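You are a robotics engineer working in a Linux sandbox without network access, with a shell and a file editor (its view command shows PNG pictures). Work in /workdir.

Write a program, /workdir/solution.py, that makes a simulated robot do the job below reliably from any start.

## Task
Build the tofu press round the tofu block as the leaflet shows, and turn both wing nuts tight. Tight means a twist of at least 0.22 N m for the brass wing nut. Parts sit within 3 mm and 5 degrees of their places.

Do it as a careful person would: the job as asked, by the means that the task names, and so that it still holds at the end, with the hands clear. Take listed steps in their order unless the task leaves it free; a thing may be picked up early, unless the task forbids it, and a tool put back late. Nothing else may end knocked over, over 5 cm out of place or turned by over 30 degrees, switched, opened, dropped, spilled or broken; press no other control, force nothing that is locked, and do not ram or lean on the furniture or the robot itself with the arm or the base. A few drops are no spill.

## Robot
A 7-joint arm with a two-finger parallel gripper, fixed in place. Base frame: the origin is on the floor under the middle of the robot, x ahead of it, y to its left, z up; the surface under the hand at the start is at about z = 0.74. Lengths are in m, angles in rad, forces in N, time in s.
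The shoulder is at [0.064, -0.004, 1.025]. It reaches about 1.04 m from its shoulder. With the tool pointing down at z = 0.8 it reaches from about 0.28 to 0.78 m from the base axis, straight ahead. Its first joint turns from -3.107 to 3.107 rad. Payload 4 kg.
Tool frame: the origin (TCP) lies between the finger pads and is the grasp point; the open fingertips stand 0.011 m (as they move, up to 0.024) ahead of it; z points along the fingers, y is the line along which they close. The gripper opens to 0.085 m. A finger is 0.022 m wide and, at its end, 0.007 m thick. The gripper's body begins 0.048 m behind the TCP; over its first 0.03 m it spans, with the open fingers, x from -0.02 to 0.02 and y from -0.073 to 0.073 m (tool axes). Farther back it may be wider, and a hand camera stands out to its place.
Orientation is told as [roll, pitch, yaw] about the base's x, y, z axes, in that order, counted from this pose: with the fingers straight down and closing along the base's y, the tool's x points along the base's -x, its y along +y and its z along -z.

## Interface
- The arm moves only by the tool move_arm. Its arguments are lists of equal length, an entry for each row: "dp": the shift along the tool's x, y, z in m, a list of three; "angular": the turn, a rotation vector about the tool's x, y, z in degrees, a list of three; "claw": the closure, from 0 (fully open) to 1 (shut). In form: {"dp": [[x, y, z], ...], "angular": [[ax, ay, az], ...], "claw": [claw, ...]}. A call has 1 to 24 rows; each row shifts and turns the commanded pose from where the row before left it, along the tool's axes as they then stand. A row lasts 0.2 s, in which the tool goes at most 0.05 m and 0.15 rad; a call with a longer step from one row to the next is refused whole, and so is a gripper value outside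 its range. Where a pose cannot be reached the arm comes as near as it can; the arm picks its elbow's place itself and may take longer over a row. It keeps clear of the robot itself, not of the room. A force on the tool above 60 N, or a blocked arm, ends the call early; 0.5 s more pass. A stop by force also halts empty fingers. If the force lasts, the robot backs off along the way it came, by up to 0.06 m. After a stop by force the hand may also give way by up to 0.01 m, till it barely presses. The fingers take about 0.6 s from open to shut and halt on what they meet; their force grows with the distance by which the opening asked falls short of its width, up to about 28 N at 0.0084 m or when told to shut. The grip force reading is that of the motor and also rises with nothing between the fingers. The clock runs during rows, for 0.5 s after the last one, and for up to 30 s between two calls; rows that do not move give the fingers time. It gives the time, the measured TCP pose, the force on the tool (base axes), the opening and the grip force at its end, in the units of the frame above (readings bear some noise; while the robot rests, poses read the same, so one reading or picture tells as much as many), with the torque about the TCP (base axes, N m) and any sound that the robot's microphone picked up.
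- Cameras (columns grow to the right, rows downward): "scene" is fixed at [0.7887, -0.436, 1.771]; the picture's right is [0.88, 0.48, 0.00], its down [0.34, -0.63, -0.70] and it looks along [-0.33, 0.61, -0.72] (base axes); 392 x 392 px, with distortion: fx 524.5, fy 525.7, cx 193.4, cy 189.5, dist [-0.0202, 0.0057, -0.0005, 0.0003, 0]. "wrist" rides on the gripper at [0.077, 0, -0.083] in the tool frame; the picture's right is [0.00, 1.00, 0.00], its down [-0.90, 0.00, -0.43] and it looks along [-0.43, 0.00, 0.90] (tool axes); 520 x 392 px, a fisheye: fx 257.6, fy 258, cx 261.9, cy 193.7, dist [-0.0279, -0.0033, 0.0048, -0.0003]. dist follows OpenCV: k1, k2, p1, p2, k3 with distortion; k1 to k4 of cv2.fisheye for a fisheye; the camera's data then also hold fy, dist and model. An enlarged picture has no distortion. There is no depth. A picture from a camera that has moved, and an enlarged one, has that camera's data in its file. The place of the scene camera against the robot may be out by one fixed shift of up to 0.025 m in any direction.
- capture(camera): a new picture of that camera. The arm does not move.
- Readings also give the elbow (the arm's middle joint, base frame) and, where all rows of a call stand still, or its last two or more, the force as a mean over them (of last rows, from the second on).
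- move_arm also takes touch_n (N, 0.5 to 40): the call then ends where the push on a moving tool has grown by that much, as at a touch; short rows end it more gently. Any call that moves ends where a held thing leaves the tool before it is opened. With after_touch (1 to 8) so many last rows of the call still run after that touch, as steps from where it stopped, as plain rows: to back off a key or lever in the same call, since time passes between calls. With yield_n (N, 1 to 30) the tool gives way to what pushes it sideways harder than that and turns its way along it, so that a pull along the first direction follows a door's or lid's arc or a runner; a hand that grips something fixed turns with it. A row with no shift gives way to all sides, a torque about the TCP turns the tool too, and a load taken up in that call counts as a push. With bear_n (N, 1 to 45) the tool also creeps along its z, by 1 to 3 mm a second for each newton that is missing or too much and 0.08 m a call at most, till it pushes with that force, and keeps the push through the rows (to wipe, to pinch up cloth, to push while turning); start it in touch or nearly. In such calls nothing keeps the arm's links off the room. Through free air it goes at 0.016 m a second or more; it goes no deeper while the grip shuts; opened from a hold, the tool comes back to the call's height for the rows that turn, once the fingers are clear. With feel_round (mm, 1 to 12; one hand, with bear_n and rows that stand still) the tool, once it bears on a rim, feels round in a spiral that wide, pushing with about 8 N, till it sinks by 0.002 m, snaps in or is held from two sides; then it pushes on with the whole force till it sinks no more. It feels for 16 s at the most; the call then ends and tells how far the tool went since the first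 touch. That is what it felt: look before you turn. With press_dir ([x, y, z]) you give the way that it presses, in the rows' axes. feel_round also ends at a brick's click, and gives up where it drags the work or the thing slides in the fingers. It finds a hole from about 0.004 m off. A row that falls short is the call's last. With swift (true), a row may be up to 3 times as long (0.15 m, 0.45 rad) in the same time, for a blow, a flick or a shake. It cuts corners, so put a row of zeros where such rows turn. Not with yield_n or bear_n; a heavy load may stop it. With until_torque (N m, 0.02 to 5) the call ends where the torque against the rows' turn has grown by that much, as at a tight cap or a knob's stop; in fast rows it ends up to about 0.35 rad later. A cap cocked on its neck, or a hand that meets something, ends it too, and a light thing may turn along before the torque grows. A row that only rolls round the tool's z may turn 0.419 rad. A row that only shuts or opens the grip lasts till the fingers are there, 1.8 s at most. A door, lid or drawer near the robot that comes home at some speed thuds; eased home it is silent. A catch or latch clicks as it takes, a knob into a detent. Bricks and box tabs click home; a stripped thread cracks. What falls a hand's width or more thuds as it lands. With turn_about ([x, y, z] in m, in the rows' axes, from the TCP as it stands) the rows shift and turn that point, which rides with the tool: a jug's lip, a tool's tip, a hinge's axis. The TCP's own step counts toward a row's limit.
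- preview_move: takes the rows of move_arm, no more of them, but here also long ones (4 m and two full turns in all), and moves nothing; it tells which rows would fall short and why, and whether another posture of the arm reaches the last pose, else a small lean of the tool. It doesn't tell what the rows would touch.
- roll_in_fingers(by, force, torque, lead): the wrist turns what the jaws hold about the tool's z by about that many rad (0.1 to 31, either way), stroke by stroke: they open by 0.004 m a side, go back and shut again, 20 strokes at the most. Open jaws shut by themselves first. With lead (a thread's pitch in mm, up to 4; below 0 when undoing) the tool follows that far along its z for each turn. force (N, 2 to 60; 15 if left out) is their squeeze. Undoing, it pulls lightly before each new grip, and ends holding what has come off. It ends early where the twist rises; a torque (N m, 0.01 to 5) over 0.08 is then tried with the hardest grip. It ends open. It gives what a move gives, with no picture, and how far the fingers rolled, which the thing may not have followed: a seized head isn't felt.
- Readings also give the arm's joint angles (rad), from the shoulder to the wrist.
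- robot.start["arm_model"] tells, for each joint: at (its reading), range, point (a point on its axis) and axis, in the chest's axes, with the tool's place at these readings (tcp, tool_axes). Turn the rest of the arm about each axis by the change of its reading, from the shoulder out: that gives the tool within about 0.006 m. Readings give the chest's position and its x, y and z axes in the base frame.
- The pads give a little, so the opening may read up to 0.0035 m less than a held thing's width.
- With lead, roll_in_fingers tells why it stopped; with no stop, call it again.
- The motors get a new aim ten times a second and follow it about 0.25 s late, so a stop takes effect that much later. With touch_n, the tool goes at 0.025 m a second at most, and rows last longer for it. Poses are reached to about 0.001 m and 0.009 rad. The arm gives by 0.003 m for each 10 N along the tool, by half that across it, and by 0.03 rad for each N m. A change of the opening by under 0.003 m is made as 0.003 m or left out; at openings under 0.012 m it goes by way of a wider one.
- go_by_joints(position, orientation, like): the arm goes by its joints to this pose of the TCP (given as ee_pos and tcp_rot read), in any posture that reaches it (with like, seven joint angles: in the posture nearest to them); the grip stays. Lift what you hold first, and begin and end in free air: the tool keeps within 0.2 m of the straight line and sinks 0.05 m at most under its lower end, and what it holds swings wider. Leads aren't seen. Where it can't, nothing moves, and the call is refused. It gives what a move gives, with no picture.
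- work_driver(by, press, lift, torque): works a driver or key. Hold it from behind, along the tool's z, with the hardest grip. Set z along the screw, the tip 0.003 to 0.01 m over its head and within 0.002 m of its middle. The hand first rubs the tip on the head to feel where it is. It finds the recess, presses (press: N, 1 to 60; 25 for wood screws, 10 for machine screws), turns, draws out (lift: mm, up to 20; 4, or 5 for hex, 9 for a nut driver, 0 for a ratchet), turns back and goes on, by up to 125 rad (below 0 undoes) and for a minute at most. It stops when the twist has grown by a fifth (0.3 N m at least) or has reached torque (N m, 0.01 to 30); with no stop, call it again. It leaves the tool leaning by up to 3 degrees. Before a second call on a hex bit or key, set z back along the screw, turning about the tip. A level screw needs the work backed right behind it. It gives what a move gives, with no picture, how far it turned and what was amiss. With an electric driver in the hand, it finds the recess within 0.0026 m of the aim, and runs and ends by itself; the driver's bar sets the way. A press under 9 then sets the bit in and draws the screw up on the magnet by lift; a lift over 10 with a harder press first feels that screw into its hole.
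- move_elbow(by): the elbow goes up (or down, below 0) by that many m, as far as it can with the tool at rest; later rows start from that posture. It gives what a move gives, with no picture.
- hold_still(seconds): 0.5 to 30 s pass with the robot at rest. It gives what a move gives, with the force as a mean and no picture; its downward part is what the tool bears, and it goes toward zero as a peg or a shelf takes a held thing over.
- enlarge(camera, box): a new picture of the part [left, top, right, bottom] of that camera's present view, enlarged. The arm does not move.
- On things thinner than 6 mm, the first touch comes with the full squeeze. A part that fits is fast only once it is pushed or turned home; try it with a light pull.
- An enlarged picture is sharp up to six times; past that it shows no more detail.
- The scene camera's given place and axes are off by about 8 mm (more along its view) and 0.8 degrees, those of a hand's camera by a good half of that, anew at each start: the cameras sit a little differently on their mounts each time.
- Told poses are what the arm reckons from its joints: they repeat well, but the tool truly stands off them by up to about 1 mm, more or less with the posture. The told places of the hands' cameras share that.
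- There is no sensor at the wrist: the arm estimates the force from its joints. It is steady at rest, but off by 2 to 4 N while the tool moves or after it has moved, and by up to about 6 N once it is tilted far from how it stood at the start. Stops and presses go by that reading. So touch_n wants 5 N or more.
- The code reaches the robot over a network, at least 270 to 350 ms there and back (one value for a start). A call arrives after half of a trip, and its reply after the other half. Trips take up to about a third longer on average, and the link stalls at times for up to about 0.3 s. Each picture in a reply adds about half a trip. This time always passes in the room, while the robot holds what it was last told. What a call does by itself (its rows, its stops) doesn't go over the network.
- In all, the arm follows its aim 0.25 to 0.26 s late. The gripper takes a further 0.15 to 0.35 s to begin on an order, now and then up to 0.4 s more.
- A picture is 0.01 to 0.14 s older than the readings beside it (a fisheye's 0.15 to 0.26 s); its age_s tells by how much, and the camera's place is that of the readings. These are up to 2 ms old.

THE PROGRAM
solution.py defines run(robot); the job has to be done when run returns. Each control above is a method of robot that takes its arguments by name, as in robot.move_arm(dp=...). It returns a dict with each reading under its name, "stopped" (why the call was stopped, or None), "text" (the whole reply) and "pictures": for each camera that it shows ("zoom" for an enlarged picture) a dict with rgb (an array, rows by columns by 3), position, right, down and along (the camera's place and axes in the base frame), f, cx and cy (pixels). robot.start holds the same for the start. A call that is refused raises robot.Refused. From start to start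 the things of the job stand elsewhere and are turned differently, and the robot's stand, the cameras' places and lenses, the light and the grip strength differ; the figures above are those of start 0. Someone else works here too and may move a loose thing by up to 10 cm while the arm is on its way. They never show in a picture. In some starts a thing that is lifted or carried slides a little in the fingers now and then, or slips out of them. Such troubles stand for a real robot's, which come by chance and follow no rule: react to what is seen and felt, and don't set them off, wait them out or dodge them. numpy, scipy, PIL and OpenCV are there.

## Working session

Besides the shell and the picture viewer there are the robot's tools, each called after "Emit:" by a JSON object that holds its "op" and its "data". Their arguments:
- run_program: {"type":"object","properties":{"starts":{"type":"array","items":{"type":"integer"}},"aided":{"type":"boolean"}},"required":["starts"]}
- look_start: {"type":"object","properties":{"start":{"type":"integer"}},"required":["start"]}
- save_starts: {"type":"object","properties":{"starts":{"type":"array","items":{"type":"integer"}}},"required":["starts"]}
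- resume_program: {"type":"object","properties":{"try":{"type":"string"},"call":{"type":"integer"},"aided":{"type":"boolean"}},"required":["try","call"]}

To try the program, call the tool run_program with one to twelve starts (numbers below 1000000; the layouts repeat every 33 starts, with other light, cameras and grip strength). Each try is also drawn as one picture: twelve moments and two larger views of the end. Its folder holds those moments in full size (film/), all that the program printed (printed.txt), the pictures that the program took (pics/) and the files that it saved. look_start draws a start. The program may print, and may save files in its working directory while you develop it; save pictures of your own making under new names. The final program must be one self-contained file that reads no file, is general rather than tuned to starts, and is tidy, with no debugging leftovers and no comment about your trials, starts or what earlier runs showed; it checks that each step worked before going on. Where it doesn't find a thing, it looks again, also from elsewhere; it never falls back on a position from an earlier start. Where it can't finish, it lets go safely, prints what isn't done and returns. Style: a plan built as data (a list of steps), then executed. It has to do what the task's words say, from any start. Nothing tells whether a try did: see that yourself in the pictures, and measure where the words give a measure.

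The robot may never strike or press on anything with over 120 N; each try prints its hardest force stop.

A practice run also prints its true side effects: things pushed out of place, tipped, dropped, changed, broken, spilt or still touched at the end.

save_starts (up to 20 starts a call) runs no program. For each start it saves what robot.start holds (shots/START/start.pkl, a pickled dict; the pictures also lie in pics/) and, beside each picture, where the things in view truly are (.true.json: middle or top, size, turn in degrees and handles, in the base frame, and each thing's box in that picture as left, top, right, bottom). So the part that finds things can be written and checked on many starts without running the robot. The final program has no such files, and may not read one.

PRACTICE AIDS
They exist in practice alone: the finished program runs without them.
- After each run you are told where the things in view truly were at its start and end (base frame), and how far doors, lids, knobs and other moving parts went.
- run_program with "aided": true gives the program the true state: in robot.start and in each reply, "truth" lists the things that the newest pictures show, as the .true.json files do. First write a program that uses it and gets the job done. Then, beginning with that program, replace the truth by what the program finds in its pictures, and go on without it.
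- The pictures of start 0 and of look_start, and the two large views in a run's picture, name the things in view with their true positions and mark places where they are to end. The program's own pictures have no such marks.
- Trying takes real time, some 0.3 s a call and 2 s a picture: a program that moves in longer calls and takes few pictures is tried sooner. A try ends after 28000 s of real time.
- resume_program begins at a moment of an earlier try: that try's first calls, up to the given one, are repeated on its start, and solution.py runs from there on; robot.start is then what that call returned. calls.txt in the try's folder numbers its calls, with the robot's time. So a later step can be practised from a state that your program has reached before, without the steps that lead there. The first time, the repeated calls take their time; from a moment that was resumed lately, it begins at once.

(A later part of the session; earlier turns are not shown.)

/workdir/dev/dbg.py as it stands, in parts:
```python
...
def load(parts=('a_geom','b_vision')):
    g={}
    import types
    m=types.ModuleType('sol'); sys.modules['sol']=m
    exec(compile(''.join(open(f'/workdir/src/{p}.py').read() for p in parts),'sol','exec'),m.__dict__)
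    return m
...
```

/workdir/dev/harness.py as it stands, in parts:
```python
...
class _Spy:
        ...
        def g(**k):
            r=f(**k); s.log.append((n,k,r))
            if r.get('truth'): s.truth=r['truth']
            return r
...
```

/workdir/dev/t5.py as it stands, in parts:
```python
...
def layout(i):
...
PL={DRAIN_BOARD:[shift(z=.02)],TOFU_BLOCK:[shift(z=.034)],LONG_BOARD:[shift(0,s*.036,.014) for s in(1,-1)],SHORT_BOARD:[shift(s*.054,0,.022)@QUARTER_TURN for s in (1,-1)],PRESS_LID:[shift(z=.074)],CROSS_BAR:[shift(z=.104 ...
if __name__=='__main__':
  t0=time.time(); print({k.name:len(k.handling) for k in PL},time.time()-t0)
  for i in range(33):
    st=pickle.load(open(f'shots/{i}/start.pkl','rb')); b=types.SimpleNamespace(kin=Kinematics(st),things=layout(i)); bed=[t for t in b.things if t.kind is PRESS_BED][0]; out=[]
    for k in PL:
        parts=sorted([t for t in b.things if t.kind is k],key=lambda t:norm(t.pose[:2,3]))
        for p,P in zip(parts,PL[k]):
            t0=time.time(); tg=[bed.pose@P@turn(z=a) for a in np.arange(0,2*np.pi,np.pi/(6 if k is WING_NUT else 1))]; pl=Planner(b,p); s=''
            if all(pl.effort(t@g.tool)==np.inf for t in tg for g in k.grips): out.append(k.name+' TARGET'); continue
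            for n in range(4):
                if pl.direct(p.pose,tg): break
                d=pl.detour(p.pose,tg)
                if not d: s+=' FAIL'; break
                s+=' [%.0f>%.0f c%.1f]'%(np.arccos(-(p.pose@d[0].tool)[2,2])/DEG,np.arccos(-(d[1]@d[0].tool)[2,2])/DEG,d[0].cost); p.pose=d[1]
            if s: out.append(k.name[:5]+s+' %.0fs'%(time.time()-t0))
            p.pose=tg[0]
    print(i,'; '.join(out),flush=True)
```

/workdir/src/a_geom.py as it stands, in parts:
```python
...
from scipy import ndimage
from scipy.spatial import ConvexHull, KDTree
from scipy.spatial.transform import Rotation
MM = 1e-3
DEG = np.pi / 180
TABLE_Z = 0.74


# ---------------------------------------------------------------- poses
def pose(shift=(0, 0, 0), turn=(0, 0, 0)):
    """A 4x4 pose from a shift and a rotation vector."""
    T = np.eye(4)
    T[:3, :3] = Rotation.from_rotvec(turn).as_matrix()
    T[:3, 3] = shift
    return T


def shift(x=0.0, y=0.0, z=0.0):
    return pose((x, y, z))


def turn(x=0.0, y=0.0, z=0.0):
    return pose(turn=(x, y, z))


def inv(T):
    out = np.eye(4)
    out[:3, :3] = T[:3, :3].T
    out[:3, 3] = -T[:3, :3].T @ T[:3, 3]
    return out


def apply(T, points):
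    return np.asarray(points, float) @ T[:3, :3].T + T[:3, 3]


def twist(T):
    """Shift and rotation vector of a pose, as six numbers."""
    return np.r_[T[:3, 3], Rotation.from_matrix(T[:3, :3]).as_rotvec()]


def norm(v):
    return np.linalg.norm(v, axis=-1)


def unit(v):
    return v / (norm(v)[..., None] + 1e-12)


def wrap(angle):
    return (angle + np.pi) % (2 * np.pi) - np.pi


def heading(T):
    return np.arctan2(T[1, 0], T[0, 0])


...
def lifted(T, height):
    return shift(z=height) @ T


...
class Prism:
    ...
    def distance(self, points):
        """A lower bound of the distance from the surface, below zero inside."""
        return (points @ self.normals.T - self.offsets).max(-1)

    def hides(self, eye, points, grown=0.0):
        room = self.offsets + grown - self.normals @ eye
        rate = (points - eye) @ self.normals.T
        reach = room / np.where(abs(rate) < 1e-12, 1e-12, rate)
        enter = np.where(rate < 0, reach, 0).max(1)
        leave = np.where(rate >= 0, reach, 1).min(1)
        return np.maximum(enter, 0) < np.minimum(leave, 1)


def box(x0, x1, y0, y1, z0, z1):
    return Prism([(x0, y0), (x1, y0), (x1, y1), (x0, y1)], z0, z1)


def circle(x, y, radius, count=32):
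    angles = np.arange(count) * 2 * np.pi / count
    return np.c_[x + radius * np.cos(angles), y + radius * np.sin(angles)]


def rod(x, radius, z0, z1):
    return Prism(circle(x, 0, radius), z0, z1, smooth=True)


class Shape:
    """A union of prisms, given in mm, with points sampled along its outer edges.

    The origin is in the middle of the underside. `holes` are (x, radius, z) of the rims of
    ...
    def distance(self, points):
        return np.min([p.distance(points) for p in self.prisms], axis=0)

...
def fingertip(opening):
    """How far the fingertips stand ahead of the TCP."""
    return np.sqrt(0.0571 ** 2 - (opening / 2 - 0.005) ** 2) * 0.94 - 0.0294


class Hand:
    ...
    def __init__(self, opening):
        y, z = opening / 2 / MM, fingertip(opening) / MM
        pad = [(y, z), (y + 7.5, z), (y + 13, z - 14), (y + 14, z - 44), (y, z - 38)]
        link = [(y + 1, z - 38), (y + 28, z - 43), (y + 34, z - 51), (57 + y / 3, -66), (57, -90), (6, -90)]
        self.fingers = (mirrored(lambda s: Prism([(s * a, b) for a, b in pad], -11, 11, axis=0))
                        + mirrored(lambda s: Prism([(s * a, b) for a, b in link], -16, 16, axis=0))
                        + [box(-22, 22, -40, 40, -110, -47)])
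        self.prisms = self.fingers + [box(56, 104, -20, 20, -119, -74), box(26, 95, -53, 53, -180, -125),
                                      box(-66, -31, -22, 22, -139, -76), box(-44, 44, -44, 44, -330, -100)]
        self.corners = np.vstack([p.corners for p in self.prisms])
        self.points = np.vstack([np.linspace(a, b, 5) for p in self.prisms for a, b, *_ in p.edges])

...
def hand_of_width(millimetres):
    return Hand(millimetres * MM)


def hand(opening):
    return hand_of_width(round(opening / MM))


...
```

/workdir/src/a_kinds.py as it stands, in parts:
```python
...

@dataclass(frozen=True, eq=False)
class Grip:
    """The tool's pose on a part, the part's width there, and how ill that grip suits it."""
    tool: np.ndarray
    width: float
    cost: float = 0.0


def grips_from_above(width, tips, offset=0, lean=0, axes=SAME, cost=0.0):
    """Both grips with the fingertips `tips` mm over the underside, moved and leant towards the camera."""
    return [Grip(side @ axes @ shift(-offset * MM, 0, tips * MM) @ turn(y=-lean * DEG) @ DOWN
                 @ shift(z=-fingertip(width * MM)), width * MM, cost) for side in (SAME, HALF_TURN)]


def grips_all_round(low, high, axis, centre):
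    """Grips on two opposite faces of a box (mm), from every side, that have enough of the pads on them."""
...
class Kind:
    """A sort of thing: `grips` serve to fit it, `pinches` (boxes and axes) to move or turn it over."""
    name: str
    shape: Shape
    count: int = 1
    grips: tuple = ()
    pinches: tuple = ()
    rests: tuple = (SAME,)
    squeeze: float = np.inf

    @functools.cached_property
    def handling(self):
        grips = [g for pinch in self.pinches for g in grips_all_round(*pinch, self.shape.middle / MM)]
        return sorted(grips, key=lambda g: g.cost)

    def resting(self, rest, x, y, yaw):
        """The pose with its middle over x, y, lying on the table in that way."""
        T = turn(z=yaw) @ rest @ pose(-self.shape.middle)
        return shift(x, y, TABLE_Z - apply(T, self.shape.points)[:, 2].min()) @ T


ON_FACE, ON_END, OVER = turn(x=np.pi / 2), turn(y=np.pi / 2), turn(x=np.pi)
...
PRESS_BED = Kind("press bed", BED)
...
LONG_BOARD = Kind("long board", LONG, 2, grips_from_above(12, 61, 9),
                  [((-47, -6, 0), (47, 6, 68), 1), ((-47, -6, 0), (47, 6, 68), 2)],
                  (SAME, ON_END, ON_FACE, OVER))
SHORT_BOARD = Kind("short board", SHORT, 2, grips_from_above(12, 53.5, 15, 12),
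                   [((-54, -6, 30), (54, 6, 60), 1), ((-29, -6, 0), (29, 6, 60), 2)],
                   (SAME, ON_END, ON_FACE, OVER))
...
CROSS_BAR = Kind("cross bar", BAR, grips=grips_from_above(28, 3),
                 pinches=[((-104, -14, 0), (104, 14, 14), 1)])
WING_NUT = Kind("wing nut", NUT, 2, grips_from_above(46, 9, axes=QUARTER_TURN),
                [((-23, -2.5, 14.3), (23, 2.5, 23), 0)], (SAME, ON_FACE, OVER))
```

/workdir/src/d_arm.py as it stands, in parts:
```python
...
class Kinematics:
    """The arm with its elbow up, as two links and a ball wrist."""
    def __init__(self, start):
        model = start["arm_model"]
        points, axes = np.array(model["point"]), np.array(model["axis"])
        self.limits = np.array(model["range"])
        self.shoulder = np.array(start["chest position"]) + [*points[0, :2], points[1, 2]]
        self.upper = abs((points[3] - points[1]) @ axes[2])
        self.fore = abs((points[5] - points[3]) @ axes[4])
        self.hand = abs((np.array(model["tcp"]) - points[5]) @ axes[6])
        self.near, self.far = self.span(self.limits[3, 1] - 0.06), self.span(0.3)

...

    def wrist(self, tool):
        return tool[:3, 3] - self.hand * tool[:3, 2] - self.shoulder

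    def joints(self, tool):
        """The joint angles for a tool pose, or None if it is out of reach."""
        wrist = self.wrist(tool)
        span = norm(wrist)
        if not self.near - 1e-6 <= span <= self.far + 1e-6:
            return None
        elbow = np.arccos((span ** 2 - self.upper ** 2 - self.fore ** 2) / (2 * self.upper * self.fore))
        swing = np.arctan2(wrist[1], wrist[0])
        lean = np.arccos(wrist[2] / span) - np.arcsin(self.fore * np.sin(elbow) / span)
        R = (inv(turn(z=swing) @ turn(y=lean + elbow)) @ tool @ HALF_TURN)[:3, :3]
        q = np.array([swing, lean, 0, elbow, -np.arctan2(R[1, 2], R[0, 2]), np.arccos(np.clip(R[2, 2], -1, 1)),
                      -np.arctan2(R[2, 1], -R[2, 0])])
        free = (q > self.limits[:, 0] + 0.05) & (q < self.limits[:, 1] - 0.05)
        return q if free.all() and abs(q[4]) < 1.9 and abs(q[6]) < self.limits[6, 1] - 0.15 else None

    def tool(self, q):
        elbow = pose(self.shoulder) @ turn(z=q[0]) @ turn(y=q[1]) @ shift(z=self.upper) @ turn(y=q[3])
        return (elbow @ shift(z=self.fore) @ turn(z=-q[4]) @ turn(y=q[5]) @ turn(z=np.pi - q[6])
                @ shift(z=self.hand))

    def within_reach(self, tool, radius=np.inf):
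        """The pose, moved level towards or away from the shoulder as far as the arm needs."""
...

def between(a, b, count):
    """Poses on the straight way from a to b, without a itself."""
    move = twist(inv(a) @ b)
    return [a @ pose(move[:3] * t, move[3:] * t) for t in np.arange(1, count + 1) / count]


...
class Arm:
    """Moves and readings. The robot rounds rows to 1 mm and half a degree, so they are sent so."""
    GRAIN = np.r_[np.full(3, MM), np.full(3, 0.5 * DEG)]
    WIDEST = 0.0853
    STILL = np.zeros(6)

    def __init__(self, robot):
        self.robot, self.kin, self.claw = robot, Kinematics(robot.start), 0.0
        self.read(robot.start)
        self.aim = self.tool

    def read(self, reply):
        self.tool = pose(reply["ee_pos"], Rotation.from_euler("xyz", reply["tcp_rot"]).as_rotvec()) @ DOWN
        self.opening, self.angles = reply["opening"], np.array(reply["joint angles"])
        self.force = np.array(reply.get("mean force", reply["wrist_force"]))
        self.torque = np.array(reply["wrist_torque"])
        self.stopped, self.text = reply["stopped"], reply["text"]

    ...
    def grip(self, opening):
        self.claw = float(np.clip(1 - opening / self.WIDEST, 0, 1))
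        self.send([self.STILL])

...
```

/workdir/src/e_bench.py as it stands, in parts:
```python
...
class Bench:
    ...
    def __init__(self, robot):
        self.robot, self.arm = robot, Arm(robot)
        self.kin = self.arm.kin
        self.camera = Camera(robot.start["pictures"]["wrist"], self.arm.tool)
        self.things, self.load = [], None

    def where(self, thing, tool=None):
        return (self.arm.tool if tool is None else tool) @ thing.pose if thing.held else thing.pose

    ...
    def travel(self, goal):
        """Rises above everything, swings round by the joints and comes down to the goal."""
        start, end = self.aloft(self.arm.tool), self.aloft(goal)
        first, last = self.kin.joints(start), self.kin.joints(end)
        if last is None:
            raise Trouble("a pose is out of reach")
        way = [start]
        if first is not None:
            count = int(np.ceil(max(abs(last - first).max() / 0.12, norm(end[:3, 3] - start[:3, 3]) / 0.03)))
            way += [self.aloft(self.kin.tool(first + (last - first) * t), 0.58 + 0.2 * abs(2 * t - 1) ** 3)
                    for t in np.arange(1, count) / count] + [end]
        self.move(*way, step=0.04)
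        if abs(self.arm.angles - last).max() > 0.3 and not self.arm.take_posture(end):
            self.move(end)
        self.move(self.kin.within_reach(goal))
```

```bash
cd /workdir && python3 - <<'EOF'
s=open('src/d_arm.py').read()
a=s.index("    def wrist(self"); b=s.index("    def tool(self")
s=s[:a]+'''    def wrist(self, tool):
        return tool[..., :3, 3] - self.hand * tool[..., :3, 2] - self.shoulder

    def joints(self, tool):
        """The joint angles for one tool pose or many; they are NaN where it is out of reach."""
        wrist = self.wrist(tool)
        span = np.clip(norm(wrist), self.near, self.far)
        elbow = np.arccos((span ** 2 - self.upper ** 2 - self.fore ** 2) / (2 * self.upper * self.fore))
        swing = np.arctan2(wrist[..., 1], wrist[..., 0])
        lean = np.arctan2(norm(wrist[..., :2]), wrist[..., 2]) - np.arcsin(self.fore * np.sin(elbow) / span)
        side = np.stack([-np.sin(swing), np.cos(swing), 0 * swing], -1)
        along = np.stack([np.sin(lean + elbow) * np.cos(swing), np.sin(lean + elbow) * np.sin(swing),
                          np.cos(lean + elbow)], -1)
        R = np.stack([np.cross(side, along), side, along], -2) @ tool[..., :3, :3]
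        q = np.stack([swing, lean, 0 * swing, elbow, -np.arctan2(R[..., 1, 2], R[..., 0, 2]),
                      np.arccos(np.clip(R[..., 2, 2], -1, 1)), np.arctan2(R[..., 2, 1], R[..., 2, 0])], -1)
        free = ((q > self.limits[:, 0] + 0.05) & (q < self.limits[:, 1] - 0.05)).all(-1)
        free &= (abs(norm(wrist) - span) < 1e-6) & (abs(q[..., 4]) < 1.9) & (abs(q[..., 6]) < self.limits[6, 1] - 0.15)
        return np.where(free[..., None], q, np.nan)

    def reaches(self, tool):
        return np.isfinite(self.joints(tool)[..., 0])

'''+s[b:]
a=s.index("        wrist = self.wrist(tool)\n        out = "); b=s.index("def between")
s=s[:a]+'''        wrist = self.wrist(tool)
        out = norm(wrist[..., :2])
        least, most = (np.sqrt(np.maximum(span ** 2 - wrist[..., 2] ** 2, 0.03)) for span in (self.near, self.far))
        moved = tool.copy()
        moved[..., :2, 3] += unit(wrist[..., :2]) * (np.clip(np.minimum(out, radius), least, most) - out)[..., None]
        return moved


'''+s[b:]
open('src/d_arm.py','w').write(s)
s=open('src/e_bench.py').read()
s=s.replace("if last is None:","if not self.kin.reaches(end):").replace("if first is not None:","if self.kin.reaches(start):")
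open('src/e_bench.py','w').write(s)
s=open('src/a_geom.py').read()
s=s.replace('''        return np.maximum(enter, 0) < np.minimum(leave, 1)
''','''        return np.maximum(enter, 0) < np.minimum(leave, 1)

    def tops(self, T, spots, grown):
        """The height of its top over each spot when it stands at T; zero beside it."""
        normals = self.normals @ T[:3, :3].T
        room = self.offsets + grown + normals @ T[:3, 3] - spots @ normals[:, :2].T
        heights = room / np.where(abs(normals[:, 2]) < 1e-9, 1e-9, normals[:, 2])
        upward = normals[:, 2] > -1e-9
        top = heights[..., upward].min(-1)
        return np.where(top > heights[..., ~upward].max(-1), top, 0)

    def skin(self, spacing):
        """Points spread over its surface."""
        low, high = self.corners.min(0), self.corners.max(0)
        axes = [np.linspace(a, b, int((b - a) / spacing) + 2) for a, b in zip(low, high)]
        grid = np.stack(np.meshgrid(*axes), -1).reshape(-1, 3)
        edges = [np.linspace(a, b, int(norm(b - a) / spacing) + 2) for a, b, *_ in self.edges]
        return np.vstack([grid[abs(self.distance(grid) + 0.2 * spacing) < 0.21 * spacing]] + edges)
''')
s=s.replace("self.points = np.vstack([np.linspace(a, b, 5) for p in self.prisms for a, b, *_ in p.edges])","points = np.vstack([p.skin(10 * MM) for p in self.prisms])\n        self.points = points[self.distance(points) > -3 * MM]")
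s=s.replace("from scipy.spatial import ConvexHull, KDTree","from scipy.spatial import ConvexHull")
open('src/a_geom.py','w').write(s)
EOF
cat > src/f_plan.py <<'EOF'


# ---------------------------------------------------------------- choosing grips

ROOM = 9 * MM
HOVER = 0.06


def gap(opening, tool, things):
    """The least distance between the hand and the things, which are given as (shape, pose)."""
    body, least = hand(opening), np.inf
    for shape, T in things:
        least = min(least, shape.distance(apply(inv(T) @ tool, body.points)).min(),
                    body.distance(apply(inv(tool) @ T, shape.points)).min())
    return least


class Relief:
    """A map of the heights of the things on the table, each a little wider than it is."""
    CELL, HALF = 2.5 * MM, 1.25

    def __init__(self, things):
        steps = np.arange(-self.HALF, self.HALF, self.CELL)
        self.spots = np.stack(np.meshgrid(steps, steps, indexing="ij"), -1)
        self.heights = np.full(self.spots.shape[:2], TABLE_Z)
        outlines = []
        for thing in things:
            outlines.append(apply(thing.pose, thing.shape.corners)[:, :2])
            low, high = self.cells(np.array([outlines[-1].min(0) - 0.01, outlines[-1].max(0) + 0.01]))
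            area = np.s_[low[0]:high[0], low[1]:high[1]]
            for prism in thing.shape.prisms:
                self.heights[area] = np.maximum(self.heights[area], prism.tops(thing.pose, self.spots[area], 4 * MM))
        self.rim = ConvexHull(np.vstack(outlines)).equations

    def cells(self, points):
        return np.clip(np.rint((points[..., :2] + self.HALF) / self.CELL).astype(int), 0, len(self.heights) - 1)

    def clears(self, points):
        cells = self.cells(points)
        return (points[..., 2] > self.heights[cells[..., 0], cells[..., 1]] - 1e-4).all(-1)

    def free_spots(self, middle, count=12):
        """The roomiest places between the things, within easy reach of the arm, with their room."""
        spots = self.spots[::4, ::4]
        room = ndimage.distance_transform_edt(self.heights[::4, ::4] <= TABLE_Z) * 4 * self.CELL
        room *= (abs(norm(spots - middle) - 0.48) < 0.14) & ((spots @ self.rim[:, :2].T + self.rim[:, 2]).max(-1) < 0)
        while count and room.max() > 0.035:
            best = np.unravel_index(np.argmax(room), room.shape)
            yield spots[best], room[best]
            room[norm(spots - spots[best]) < 0.06] = 0
            count -= 1


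@dataclass
class Move:
    """A grip on a part, and the pose to which to take it: a target or a rest on the table."""
    grip: Grip
    to: np.ndarray
    final: bool


class Planner:
    """Finds grips that take a part to its place, by way of the table where no single grip does."""

    def __init__(self, kin, part, things, barred=()):
        self.kin, self.part, self.kind, self.barred = kin, part, part.kind, barred
        self.relief = Relief([t for t in things if t is not part and t.pose is not None])

    def effort(self, tools):
        """How awkward poses are for the arm; infinite where they, or the way up, are out of reach."""
        q = self.kin.joints(tools)
        effort = (q[..., 6] / 2.6) ** 4 + (q[..., 4] / 1.5) ** 2 + (q[..., 5] / 1.9) ** 6 + (0.3 / q[..., 3]) ** 2
        above = lifted(tools, HOVER + 0.02)
        swerve = norm((self.kin.within_reach(above) - above)[..., :2, 3])
        free = np.isfinite(effort) & (swerve < 0.025) & self.kin.reaches(self.kin.within_reach(lifted(tools, 0.16)))
        return np.where(free, effort + swerve / 0.02, np.inf)

    def efforts(self, T, grips):
        """The effort of each grip on the part at T, with the hand over the table."""
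        tools = T @ grips.tools
        possible = (tools[:, 2, 2] < -np.cos(53 * DEG)) & (abs(tools[:, 2, 1]) < np.sin(25 * DEG))
        possible[possible] = (grips.corners[possible] @ T[2, :3]).min(1) + T[2, 3] > TABLE_Z + 1.5 * MM
        efforts = np.full(len(tools), np.inf)
        efforts[possible] = self.effort(tools[possible])
        return efforts

    def has_room(self, T, grip):
        opened = hand(min(grip.width + 2 * ROOM, Arm.WIDEST))
        return self.relief.clears(apply(T @ grip.tool, opened.points))

    def placements(self):
        for spot, room in self.relief.free_spots(self.kin.shoulder[:2]):
            for rest, yaw in itertools.product(self.kind.rests, np.arange(12) * 30 * DEG):
                T = self.kind.resting(rest, *spot, yaw)
                points = apply(T, self.kind.shape.points[::3])
                if all(self.relief.clears(points + [*side, 0]) for side in circle(0, 0, 0.012, 4)):
                    yield T, 0.05 / room + norm(spot - self.part.pose[:2, 3])

    def first_move(self, targets):
        return (self.search(targets, [], self.kind.fitting)
                or self.search(targets, list(self.placements()), self.kind.handling))

    def search(self, targets, placements, grips):
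        """The first move of the cheapest chain of moves; room for the hand is checked as needed."""
        poses = [self.part.pose] + [T for T, _ in placements]
        tolls = np.array([np.inf] + [5 + toll for _, toll in placements])
        efforts = np.array([self.efforts(T, grips) for T in poses])
        efforts[0, [grip in self.barred for grip in grips.all]] = np.inf
        endings = np.array([self.effort(T @ grips.tools) for T in targets])
        endings[:, len(self.kind.grips):] = np.inf
        checked = set()
        while True:
            values, stops = [grips.costs + endings.min(0)], []
            for _ in range(4 if placements else 0):
                onward = efforts + (tolls + (efforts + values[-1]).min(1))[:, None]
                stops.append(onward.argmin(0))
                values.append(grips.costs + onward.min(0))
            totals = np.array(values) + efforts[0]
            if totals.min() == np.inf:
                return None
            depth, first = np.unravel_index(totals.argmin(), totals.shape)
            chain, n = [0], first
            for level in reversed(range(depth)):
                chain.append(stops[level][n])
                n = np.argmin(efforts[chain[-1]] + values[level])
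            if checked.issuperset(chain):
                goal = poses[chain[1]] if depth else targets[endings[:, first].argmin()]
                return Move(grips.all[first], goal, not depth)
            for k in set(chain) - checked:
                for n in np.flatnonzero(np.isfinite(efforts[k])):
                    if not self.has_room(poses[k], grips.all[n]):
                        efforts[k, n] = np.inf
                checked.add(k)
EOF
python3 - <<'EOF'
s=open('/workdir/src/a_kinds.py').read()
a=s.index("    @functools.cached_property\n    def handling"); b=s.index("    def resting")
s=s[:a]+'''    @functools.cached_property
    def fitting(self):
        return GripSet(self.grips)

    @functools.cached_property
    def handling(self):
        grips = [g for pinch in self.pinches for g in grips_all_round(*pinch, self.shape.middle / MM)]
        return GripSet(self.grips + [g for g in grips if hand(g.width + 3 * MM).distance(
            apply(inv(g.tool), self.shape.points)).min() > 0])

'''+s[b:]
s=s.replace('''@dataclass(frozen=True, eq=False)
class Kind:''','''class GripSet:
    def __init__(self, grips):
        self.all = grips
        self.tools, self.costs = np.array([g.tool for g in grips]), np.array([g.cost for g in grips])
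        self.corners = np.array([apply(g.tool, hand(g.width).corners) for g in grips])


@dataclass(frozen=True, eq=False)
class Kind:''')
open('/workdir/src/a_kinds.py','w').write(s)
s=open('/workdir/dev/t5.py').read()
s=s[:s.index("if __name__")]+'''if __name__=='__main__':
  t0=time.time(); print({k.name:len(k.handling.all) for k in PL},time.time()-t0,len(hand(.03).points))
  for i in map(int,sys.argv[1:]) if sys.argv[1:] else range(33):
    st=pickle.load(open(f'shots/{i}/start.pkl','rb')); kin=Kinematics(st); things=layout(i); bed=[t for t in things if t.kind is PRESS_BED][0]; out=[]
    q=np.array([.3,.5,0,1.3,.4,1.1,-2]); assert np.allclose(kin.joints(kin.tool(q)),q)
    for k in PL:
        parts=sorted([t for t in things if t.kind is k],key=lambda t:norm(t.pose[:2,3]))
        for p,P in zip(parts,PL[k]):
            t0=time.time(); tg=[bed.pose@P@turn(z=a) for a in np.arange(0,2*np.pi,np.pi/(6 if k is WING_NUT else 1))]; s=''
            pl=Planner(kin,p,things)
            if all(pl.effort(t@g.tool)==np.inf for t in tg for g in k.grips): out.append(k.name+' TARGET'); continue
            for n in range(5):
                m=Planner(kin,p,things).first_move(tg)
                if not m: s+=' FAIL(%d spots, %d grips)'%(len(list(pl.relief.free_spots(kin.shoulder[:2]))),np.isfinite(pl.efforts(p.pose,k.handling)).sum()); break
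                if m.final: break
                s+=' [%.0f>%.0f]'%tuple(np.arccos(np.clip(-(T@m.grip.tool)[2,2],-1,1))/DEG for T in (p.pose,m.to)); p.pose=m.to
            if s: out.append(k.name[:5]+s+' %.0fs'%(time.time()-t0))
            p.pose=tg[0]
    print(i,'; '.join(out),flush=True)
'''
open('/workdir/dev/t5.py','w').write(s)
EOF
timeout 570 python3 dev/t5.py
```

```text
{'drain board': 478, 'tofu': 746, 'long board': 1126, 'short board': 1082, 'lid': 676, 'cross bar': 190, 'wing nut': 1298} 2.1647627353668213 2550
0 long  [10>10] 0s; long  [20>20] 0s; wing  [0>0] [40>50] 1s; wing  [0>0] [40>50] 0s
1 wing  [50>40] 0s; wing  [10>10] [40>50] 0s
2 wing  [40>50] 0s; wing  [50>40] 0s
3 wing  [0>0] [40>50] 1s; wing  [50>40] 0s
4 drain [0>0] 0s; wing  [0>0] [40>50] 0s; wing  [0>0] [40>50] 0s
5 cross FAIL(12 spots, 0 grips) 0s; wing nut TARGET; wing  [0>0] [40>50] 1s
6 wing  [0>0] [40>50] 0s; wing  FAIL(1 spots, 27 grips) 0s
7 long  [20>20] 0s; long  [50>50] 0s; wing  [40>50] 0s; wing  FAIL(0 spots, 16 grips) 0s
8 wing  [40>50] 0s; wing  [0>0] [40>50] 1s
9 long  [10>10] 1s; wing  [0>0] [40>50] 0s; wing  FAIL(0 spots, 24 grips) 0s
10 drain FAIL(12 spots, 0 grips) 0s; wing  [0>0] [40>50] 1s; wing  [40>50] 0s
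11 lid [20>20] 0s; wing  [0>0] [40>50] 1s; wing  FAIL(0 spots, 28 grips) 0s
12 wing  [40>50] 0s; wing  FAIL(0 spots, 28 grips) 0s
13 long  [20>20] 0s; wing  [0>0] [40>50] 1s; wing  FAIL(0 spots, 27 grips) 0s
14 wing  [0>0] [40>50] 1s; wing  [50>40] 0s
15 long  [30>30] 0s; wing  [40>50] 0s; wing  [0>0] [50>40] 0s
16 cross [10>10] 0s; wing  [0>0] [40>50] 1s; wing  [0>0] [40>50] 1s
17 wing  [40>50] 0s; wing  [0>0] [40>50] 0s
18 wing  [40>50] 0s; wing  [0>0] [40>50] 0s
19 wing  [0>0] [40>50] 1s; wing  [30>30] [50>40] 1s
20 wing  [0>0] [40>50] 1s; wing  [0>0] [40>50] 0s
21 long  [10>10] 0s; wing  [0>0] [40>50] 0s; wing  [0>0] [40>50] 0s
22 lid FAIL(10 spots, 0 grips) 0s; wing  [0>0] [50>40] 1s; wing  [0>0] [50>40] 1s
23 wing  [40>50] 0s; wing  [40>50] 0s
24 long  [20>20] 1s; long  FAIL(12 spots, 0 grips) 1s; wing  [10>10] [40>50] 1s; wing  FAIL(0 spots, 27 grips) 0s
25 wing  [0>0] [40>50] 1s; wing  [40>50] 0s
26 wing  [50>40] 0s; wing  [50>40] 0s
27 wing  [0>0] [40>50] 1s; wing  [0>0] [40>50] 0s
28 wing  [50>40] 0s; wing  [50>40] 0s
29 drain [0>0] 1s; wing  [40>50] 0s; wing  [50>40] 0s
30 wing  [40>50] 0s; wing  [50>40] 0s
31 wing  [0>0] [40>50] 1s; wing  [40>50] 0s
32 long  [10>10] 0s; cross FAIL(12 spots, 0 grips) 0s; wing  [0>0] [40>50] 1s; wing  [10>10] [40>50] 0s
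```

```bash
cd /workdir && cat > dev/t6.py <<'EOF'
import sys; sys.path.insert(0,'dev')
from t5 import *
kin=Kinematics(pickle.load(open('shots/0/start.pkl','rb'))); print(kin.near,kin.far,kin.limits)
for i,k in ((5,CROSS_BAR),(32,CROSS_BAR),(1,CROSS_BAR),(10,DRAIN_BOARD),(22,PRESS_LID),(24,LONG_BOARD),(7,LONG_BOARD),(15,LONG_BOARD),(5,PRESS_BED),(31,PRESS_BED)):
    for t in layout(i):
        if t.kind is k:
            d=t.pose[:2,3]-kin.shoulder[:2]; rel=wrap(2*(heading(t.pose)-np.arctan2(d[1],d[0])))/2
            print(i,k.name,round(norm(d),3),'long axis off radial',round(rel/DEG))
EOF
python3 dev/t6.py
```

```text
0.26204026892111254 0.7270850070734453 [[-3.05433  3.05433]
 [-2.19911  2.19911]
 [-3.05433  3.05433]
 [ 0.03491  2.53073]
 [-3.05433  3.05433]
 [-2.04204  2.04204]
 [-3.05433  3.05433]]
5 cross bar 0.77 long axis off radial -67
32 cross bar 0.751 long axis off radial -81
1 cross bar 0.723 long axis off radial -14
10 drain board 0.224 long axis off radial 89
22 lid 0.76 long axis off radial -85
24 long board 0.73 long axis off radial 76
24 long board 0.78 long axis off radial 77
7 long board 0.749 long axis off radial 63
7 long board 0.793 long axis off radial 65
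15 long board 0.72 long axis off radial 65
15 long board 0.767 long axis off radial 67
5 press bed 0.662 long axis off radial 2
31 press bed 0.608 long axis off radial -21
```

```bash
cd /workdir && python3 - <<'EOF'
s=open('src/d_arm.py').read()
a=s.index("        q = np.stack([swing, lean"); b=s.index("        return np.where(free")
s=s[:a]+'''        way = np.where(R[..., 0, 2] > -0.18 * abs(R[..., 1, 2]), 1, -1)
        q = np.stack([swing, lean, 0 * swing, elbow, -np.arctan2(way * R[..., 1, 2], way * R[..., 0, 2]),
                      way * np.arccos(np.clip(R[..., 2, 2], -1, 1)),
                      np.arctan2(way * R[..., 2, 1], way * R[..., 2, 0])], -1)
        free = ((q > self.limits[:, 0] + 0.05) & (q < self.limits[:, 1] - 0.05)).all(-1)
        free &= (abs(norm(wrist) - span) < 1e-6) & (abs(q[..., 6]) < self.limits[6, 1] - 0.15)
'''+s[b:]
s=s.replace("self.span(0.3)","self.span(0.25)")
open('src/d_arm.py','w').write(s)
s=open('src/a_kinds.py').read()
s=s.replace("np.array([apply(g.tool, hand(g.width).corners) for g in grips])","np.array([hand(g.width).corners for g in grips])")
s=s.replace('''    cost: float = 0.0


def grips_from''','''    cost: float = 0.0

    def askew(self, angle):
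        """The tool's pose if it is tipped sideways about the pads, so that the part must tip to meet them."""
        pads = shift(z=fingertip(self.width) - 5 * MM)
        return self.tool @ pads @ turn(x=angle) @ inv(pads)


def grips_from''')
open('src/a_kinds.py','w').write(s)
s=open('src/f_plan.py').read()
s=s.replace('''    def __init__(self, things):
        steps''','''    def __init__(self, things):
        steps''').replace('''        outlines = []
        for thing in things:
            outlines.append(apply(thing.pose, thing.shape.corners)[:, :2])
            low, high = self.cells(np.array([outlines[-1].min(0) - 0.01, outlines[-1].max(0) + 0.01]))
''','''        for thing in things:
            corners = apply(thing.pose, thing.shape.corners)
            low, high = self.cells(np.array([corners.min(0) - 0.01, corners.max(0) + 0.01]))
''').replace("        self.rim = ConvexHull(np.vstack(outlines)).equations\n","")
s=s.replace('''    def free_spots(self, middle, count=12):
        """The roomiest places between the things, within easy reach of the arm, with their room."""''','''    def free_spots(self, middle, rim, count=12):
        """The roomiest places inside the rim and within easy reach of the arm, with their room."""''').replace("self.rim[","rim[")
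a=s.index("@dataclass\nclass Move")
s=s[:a]+'''@dataclass
class Move:
    """How to take a part (a grip, and the tool's pose on it), and where to: a target or a rest."""
    part: Thing
    grip: Grip
    approach: np.ndarray
    to: np.ndarray
    final: bool
    cost: float


class Planner:
    """Finds grips that take a part to its place, by way of the table where no single grip does."""

    def __init__(self, bench, part):
        self.kin, self.rim, self.barred = bench.kin, bench.rim, bench.barred
        self.part, self.kind = part, part.kind
        self.relief = Relief([t for t in bench.things if t is not part and t.pose is not None])

    def effort(self, tools):
        """How awkward poses are for the arm; infinite where they, or the way up, are out of reach."""
        q = self.kin.joints(tools)
        effort = (q[..., 6] / 2.6) ** 4 + (q[..., 4] / 1.5) ** 2 + (q[..., 5] / 1.9) ** 6 + (0.3 / q[..., 3]) ** 2
        above = lifted(tools, HOVER + 0.02)
        swerve = norm((self.kin.within_reach(above) - above)[..., :2, 3])
        free = np.isfinite(effort) & (swerve < 0.025) & self.kin.reaches(self.kin.within_reach(lifted(tools, 0.16)))
        return np.where(free, effort + swerve / 0.02, np.inf)

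    def efforts(self, tools, grips):
        """The effort of each of the grips, with the tool at these poses and the hand over the table."""
        possible = (tools[:, 2, 2] < -np.cos(53 * DEG)) & (abs(tools[:, 2, 1]) < np.sin(25 * DEG))
        lowest = np.einsum("nij,nj->ni", grips.corners[possible], tools[possible, 2, :3]).min(1, initial=0.1)
        possible[possible] = lowest + tools[possible, 2, 3] > TABLE_Z + 1.5 * MM
        efforts = np.full(len(tools), np.inf)
        efforts[possible] = self.effort(tools[possible])
        return efforts

    def has_room(self, tool, grip):
        return self.relief.clears(apply(tool, hand(grip.width + 2 * ROOM).points))

    def placements(self):
        for spot, room in self.relief.free_spots(self.kin.shoulder[:2], self.rim):
            for rest, yaw in itertools.product(self.kind.rests, np.arange(12) * 30 * DEG):
                T = self.kind.resting(rest, *spot, yaw)
                points = apply(T, self.kind.shape.points[::3])
                if all(self.relief.clears(points + [*side, 0]) for side in circle(0, 0, 0.012, 4)):
                    yield T, 0.05 / room + norm(spot - self.part.pose[:2, 3])

    def first_move(self, targets, entry):
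        move = self.search(targets, entry, [], self.kind.fitting)
        placements = [] if move else list(self.placements())
        for skew in np.array([0, 4, -4, 7, -7, 11, -11]) * DEG:
            move = move or self.search(targets, entry, placements, self.kind.handling, skew)
        return move

    def search(self, targets, entry, placements, grips, skew=0.0):
        """The first move of the cheapest chain of moves; room for the hand is checked as needed."""
        approaches = np.array([grip.askew(skew) for grip in grips.all])
        tools = [self.part.pose @ approaches] + [T @ grips.tools for T, _ in placements]
        tolls = np.array([np.inf] + [5 + toll for _, toll in placements])
        efforts = np.array([self.efforts(row, grips) for row in tools])
        efforts[0, [(self.part, grip) in self.barred for grip in grips.all]] = np.inf
        endings = np.array([self.effort(lifted(T, entry) @ grips.tools) for T in targets])
        endings[:, len(self.kind.grips):] = np.inf
        checked = set()
        while True:
            values, stops = [grips.costs + endings.min(0)], []
            for _ in range(4 if placements else 0):
                onward = efforts + (tolls + (efforts + values[-1]).min(1))[:, None]
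                stops.append(onward.argmin(0))
                values.append(grips.costs + onward.min(0))
            totals = np.array(values) + efforts[0]
            if skew:
                totals[0] = np.inf
            if totals.min() == np.inf:
                return None
            depth, first = np.unravel_index(totals.argmin(), totals.shape)
            chain, n = [0], first
            for level in reversed(range(depth)):
                chain.append(stops[level][n])
                n = np.argmin(efforts[chain[-1]] + values[level])
            if checked.issuperset(chain):
                goal = placements[chain[1] - 1][0] if depth else targets[endings[:, first].argmin()]
                return Move(self.part, grips.all[first], approaches[first], goal, not depth,
                            totals.min() + abs(skew) / DEG)
            for k in set(chain) - checked:
                for n in np.flatnonzero(np.isfinite(efforts[k])):
                    if not self.has_room(tools[k][n], grips.all[n]):
                        efforts[k, n] = np.inf
                checked.add(k)
'''
open('src/f_plan.py','w').write(s)
s=open('src/a_geom.py').read()
s=s.replace("return hand_of_width(round(opening / MM))","return hand_of_width(round(min(opening, WIDEST) / MM))").replace("TABLE_Z = 0.74\n","TABLE_Z = 0.74\nWIDEST = 0.0853\n")
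open('src/a_geom.py','w').write(s)
s=open('src/d_arm.py').read()
s=s.replace("    WIDEST = 0.0853\n","").replace("self.WIDEST","WIDEST")
open('src/d_arm.py','w').write(s)
s=open('src/e_bench.py').read()
s=s.replace("self.things, self.load = [], None","self.things, self.load, self.rim, self.barred = [], None, None, set()")
open('src/e_bench.py','w').write(s)
s=open('dev/t5.py').read()
s=s.replace("out=[]\n    q=","out=[]\n    b=types.SimpleNamespace(kin=kin,things=things,barred=set(),rim=ConvexHull(np.vstack([apply(t.pose,t.shape.corners)[:,:2] for t in things])).equations)\n    q=")
s=s.replace("Planner(kin,p,things)","Planner(b,p)").replace("first_move(tg)","first_move(tg,EN.get(k,.01))").replace("pl.effort(t@g.tool)","pl.effort(lifted(t,EN.get(k,.01))@g.tool)").replace("free_spots(kin.shoulder[:2])","free_spots(kin.shoulder[:2],b.rim)").replace("pl.efforts(p.pose,","pl.efforts(p.pose@k.handling.tools,")
s=s.replace("if __name__","EN={SHORT_BOARD:.066,CROSS_BAR:.033,LONG_BOARD:.014}\nif __name__").replace("; p.pose=m.to","+' sk%.0f'%(twist(inv(m.grip.tool)@m.approach)[3]/DEG)*(not np.allclose(m.grip.tool,m.approach)); p.pose=m.to")
s=s.replace("if s: out","if s and (k is not WING_NUT or 'FAIL' in s or 'sk' in s): out")
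open('dev/t5.py','w').write(s)
EOF
timeout 570 python3 dev/t5.py | grep -v '^[0-9]* $'
```

```text
{'drain board': 478, 'tofu': 746, 'long board': 1126, 'short board': 1082, 'lid': 676, 'cross bar': 190, 'wing nut': 1298} 2.199091672897339 2550
0 long  [20>20] 1s
2 short [0>0] 1s
4 drain [0>0] 0s
5 short board TARGET; cross [10>10] sk7 0s; wing nut TARGET
7 long  [20>20] 1s; long  [50>50] 1s
9 long  [10>10] 1s
10 drain [0>0] sk7 1s
11 lid [20>20] 0s
13 long  [20>20] 1s
15 long  [40>40] 1s
16 cross [10>10] 0s
21 long  [10>10] 0s; short board TARGET
22 lid [0>0] sk7 0s
24 long  [20>20] 1s; long  [30>30] sk7 2s
28 short [0>0] 1s
32 cross [10>10] sk4 0s
```

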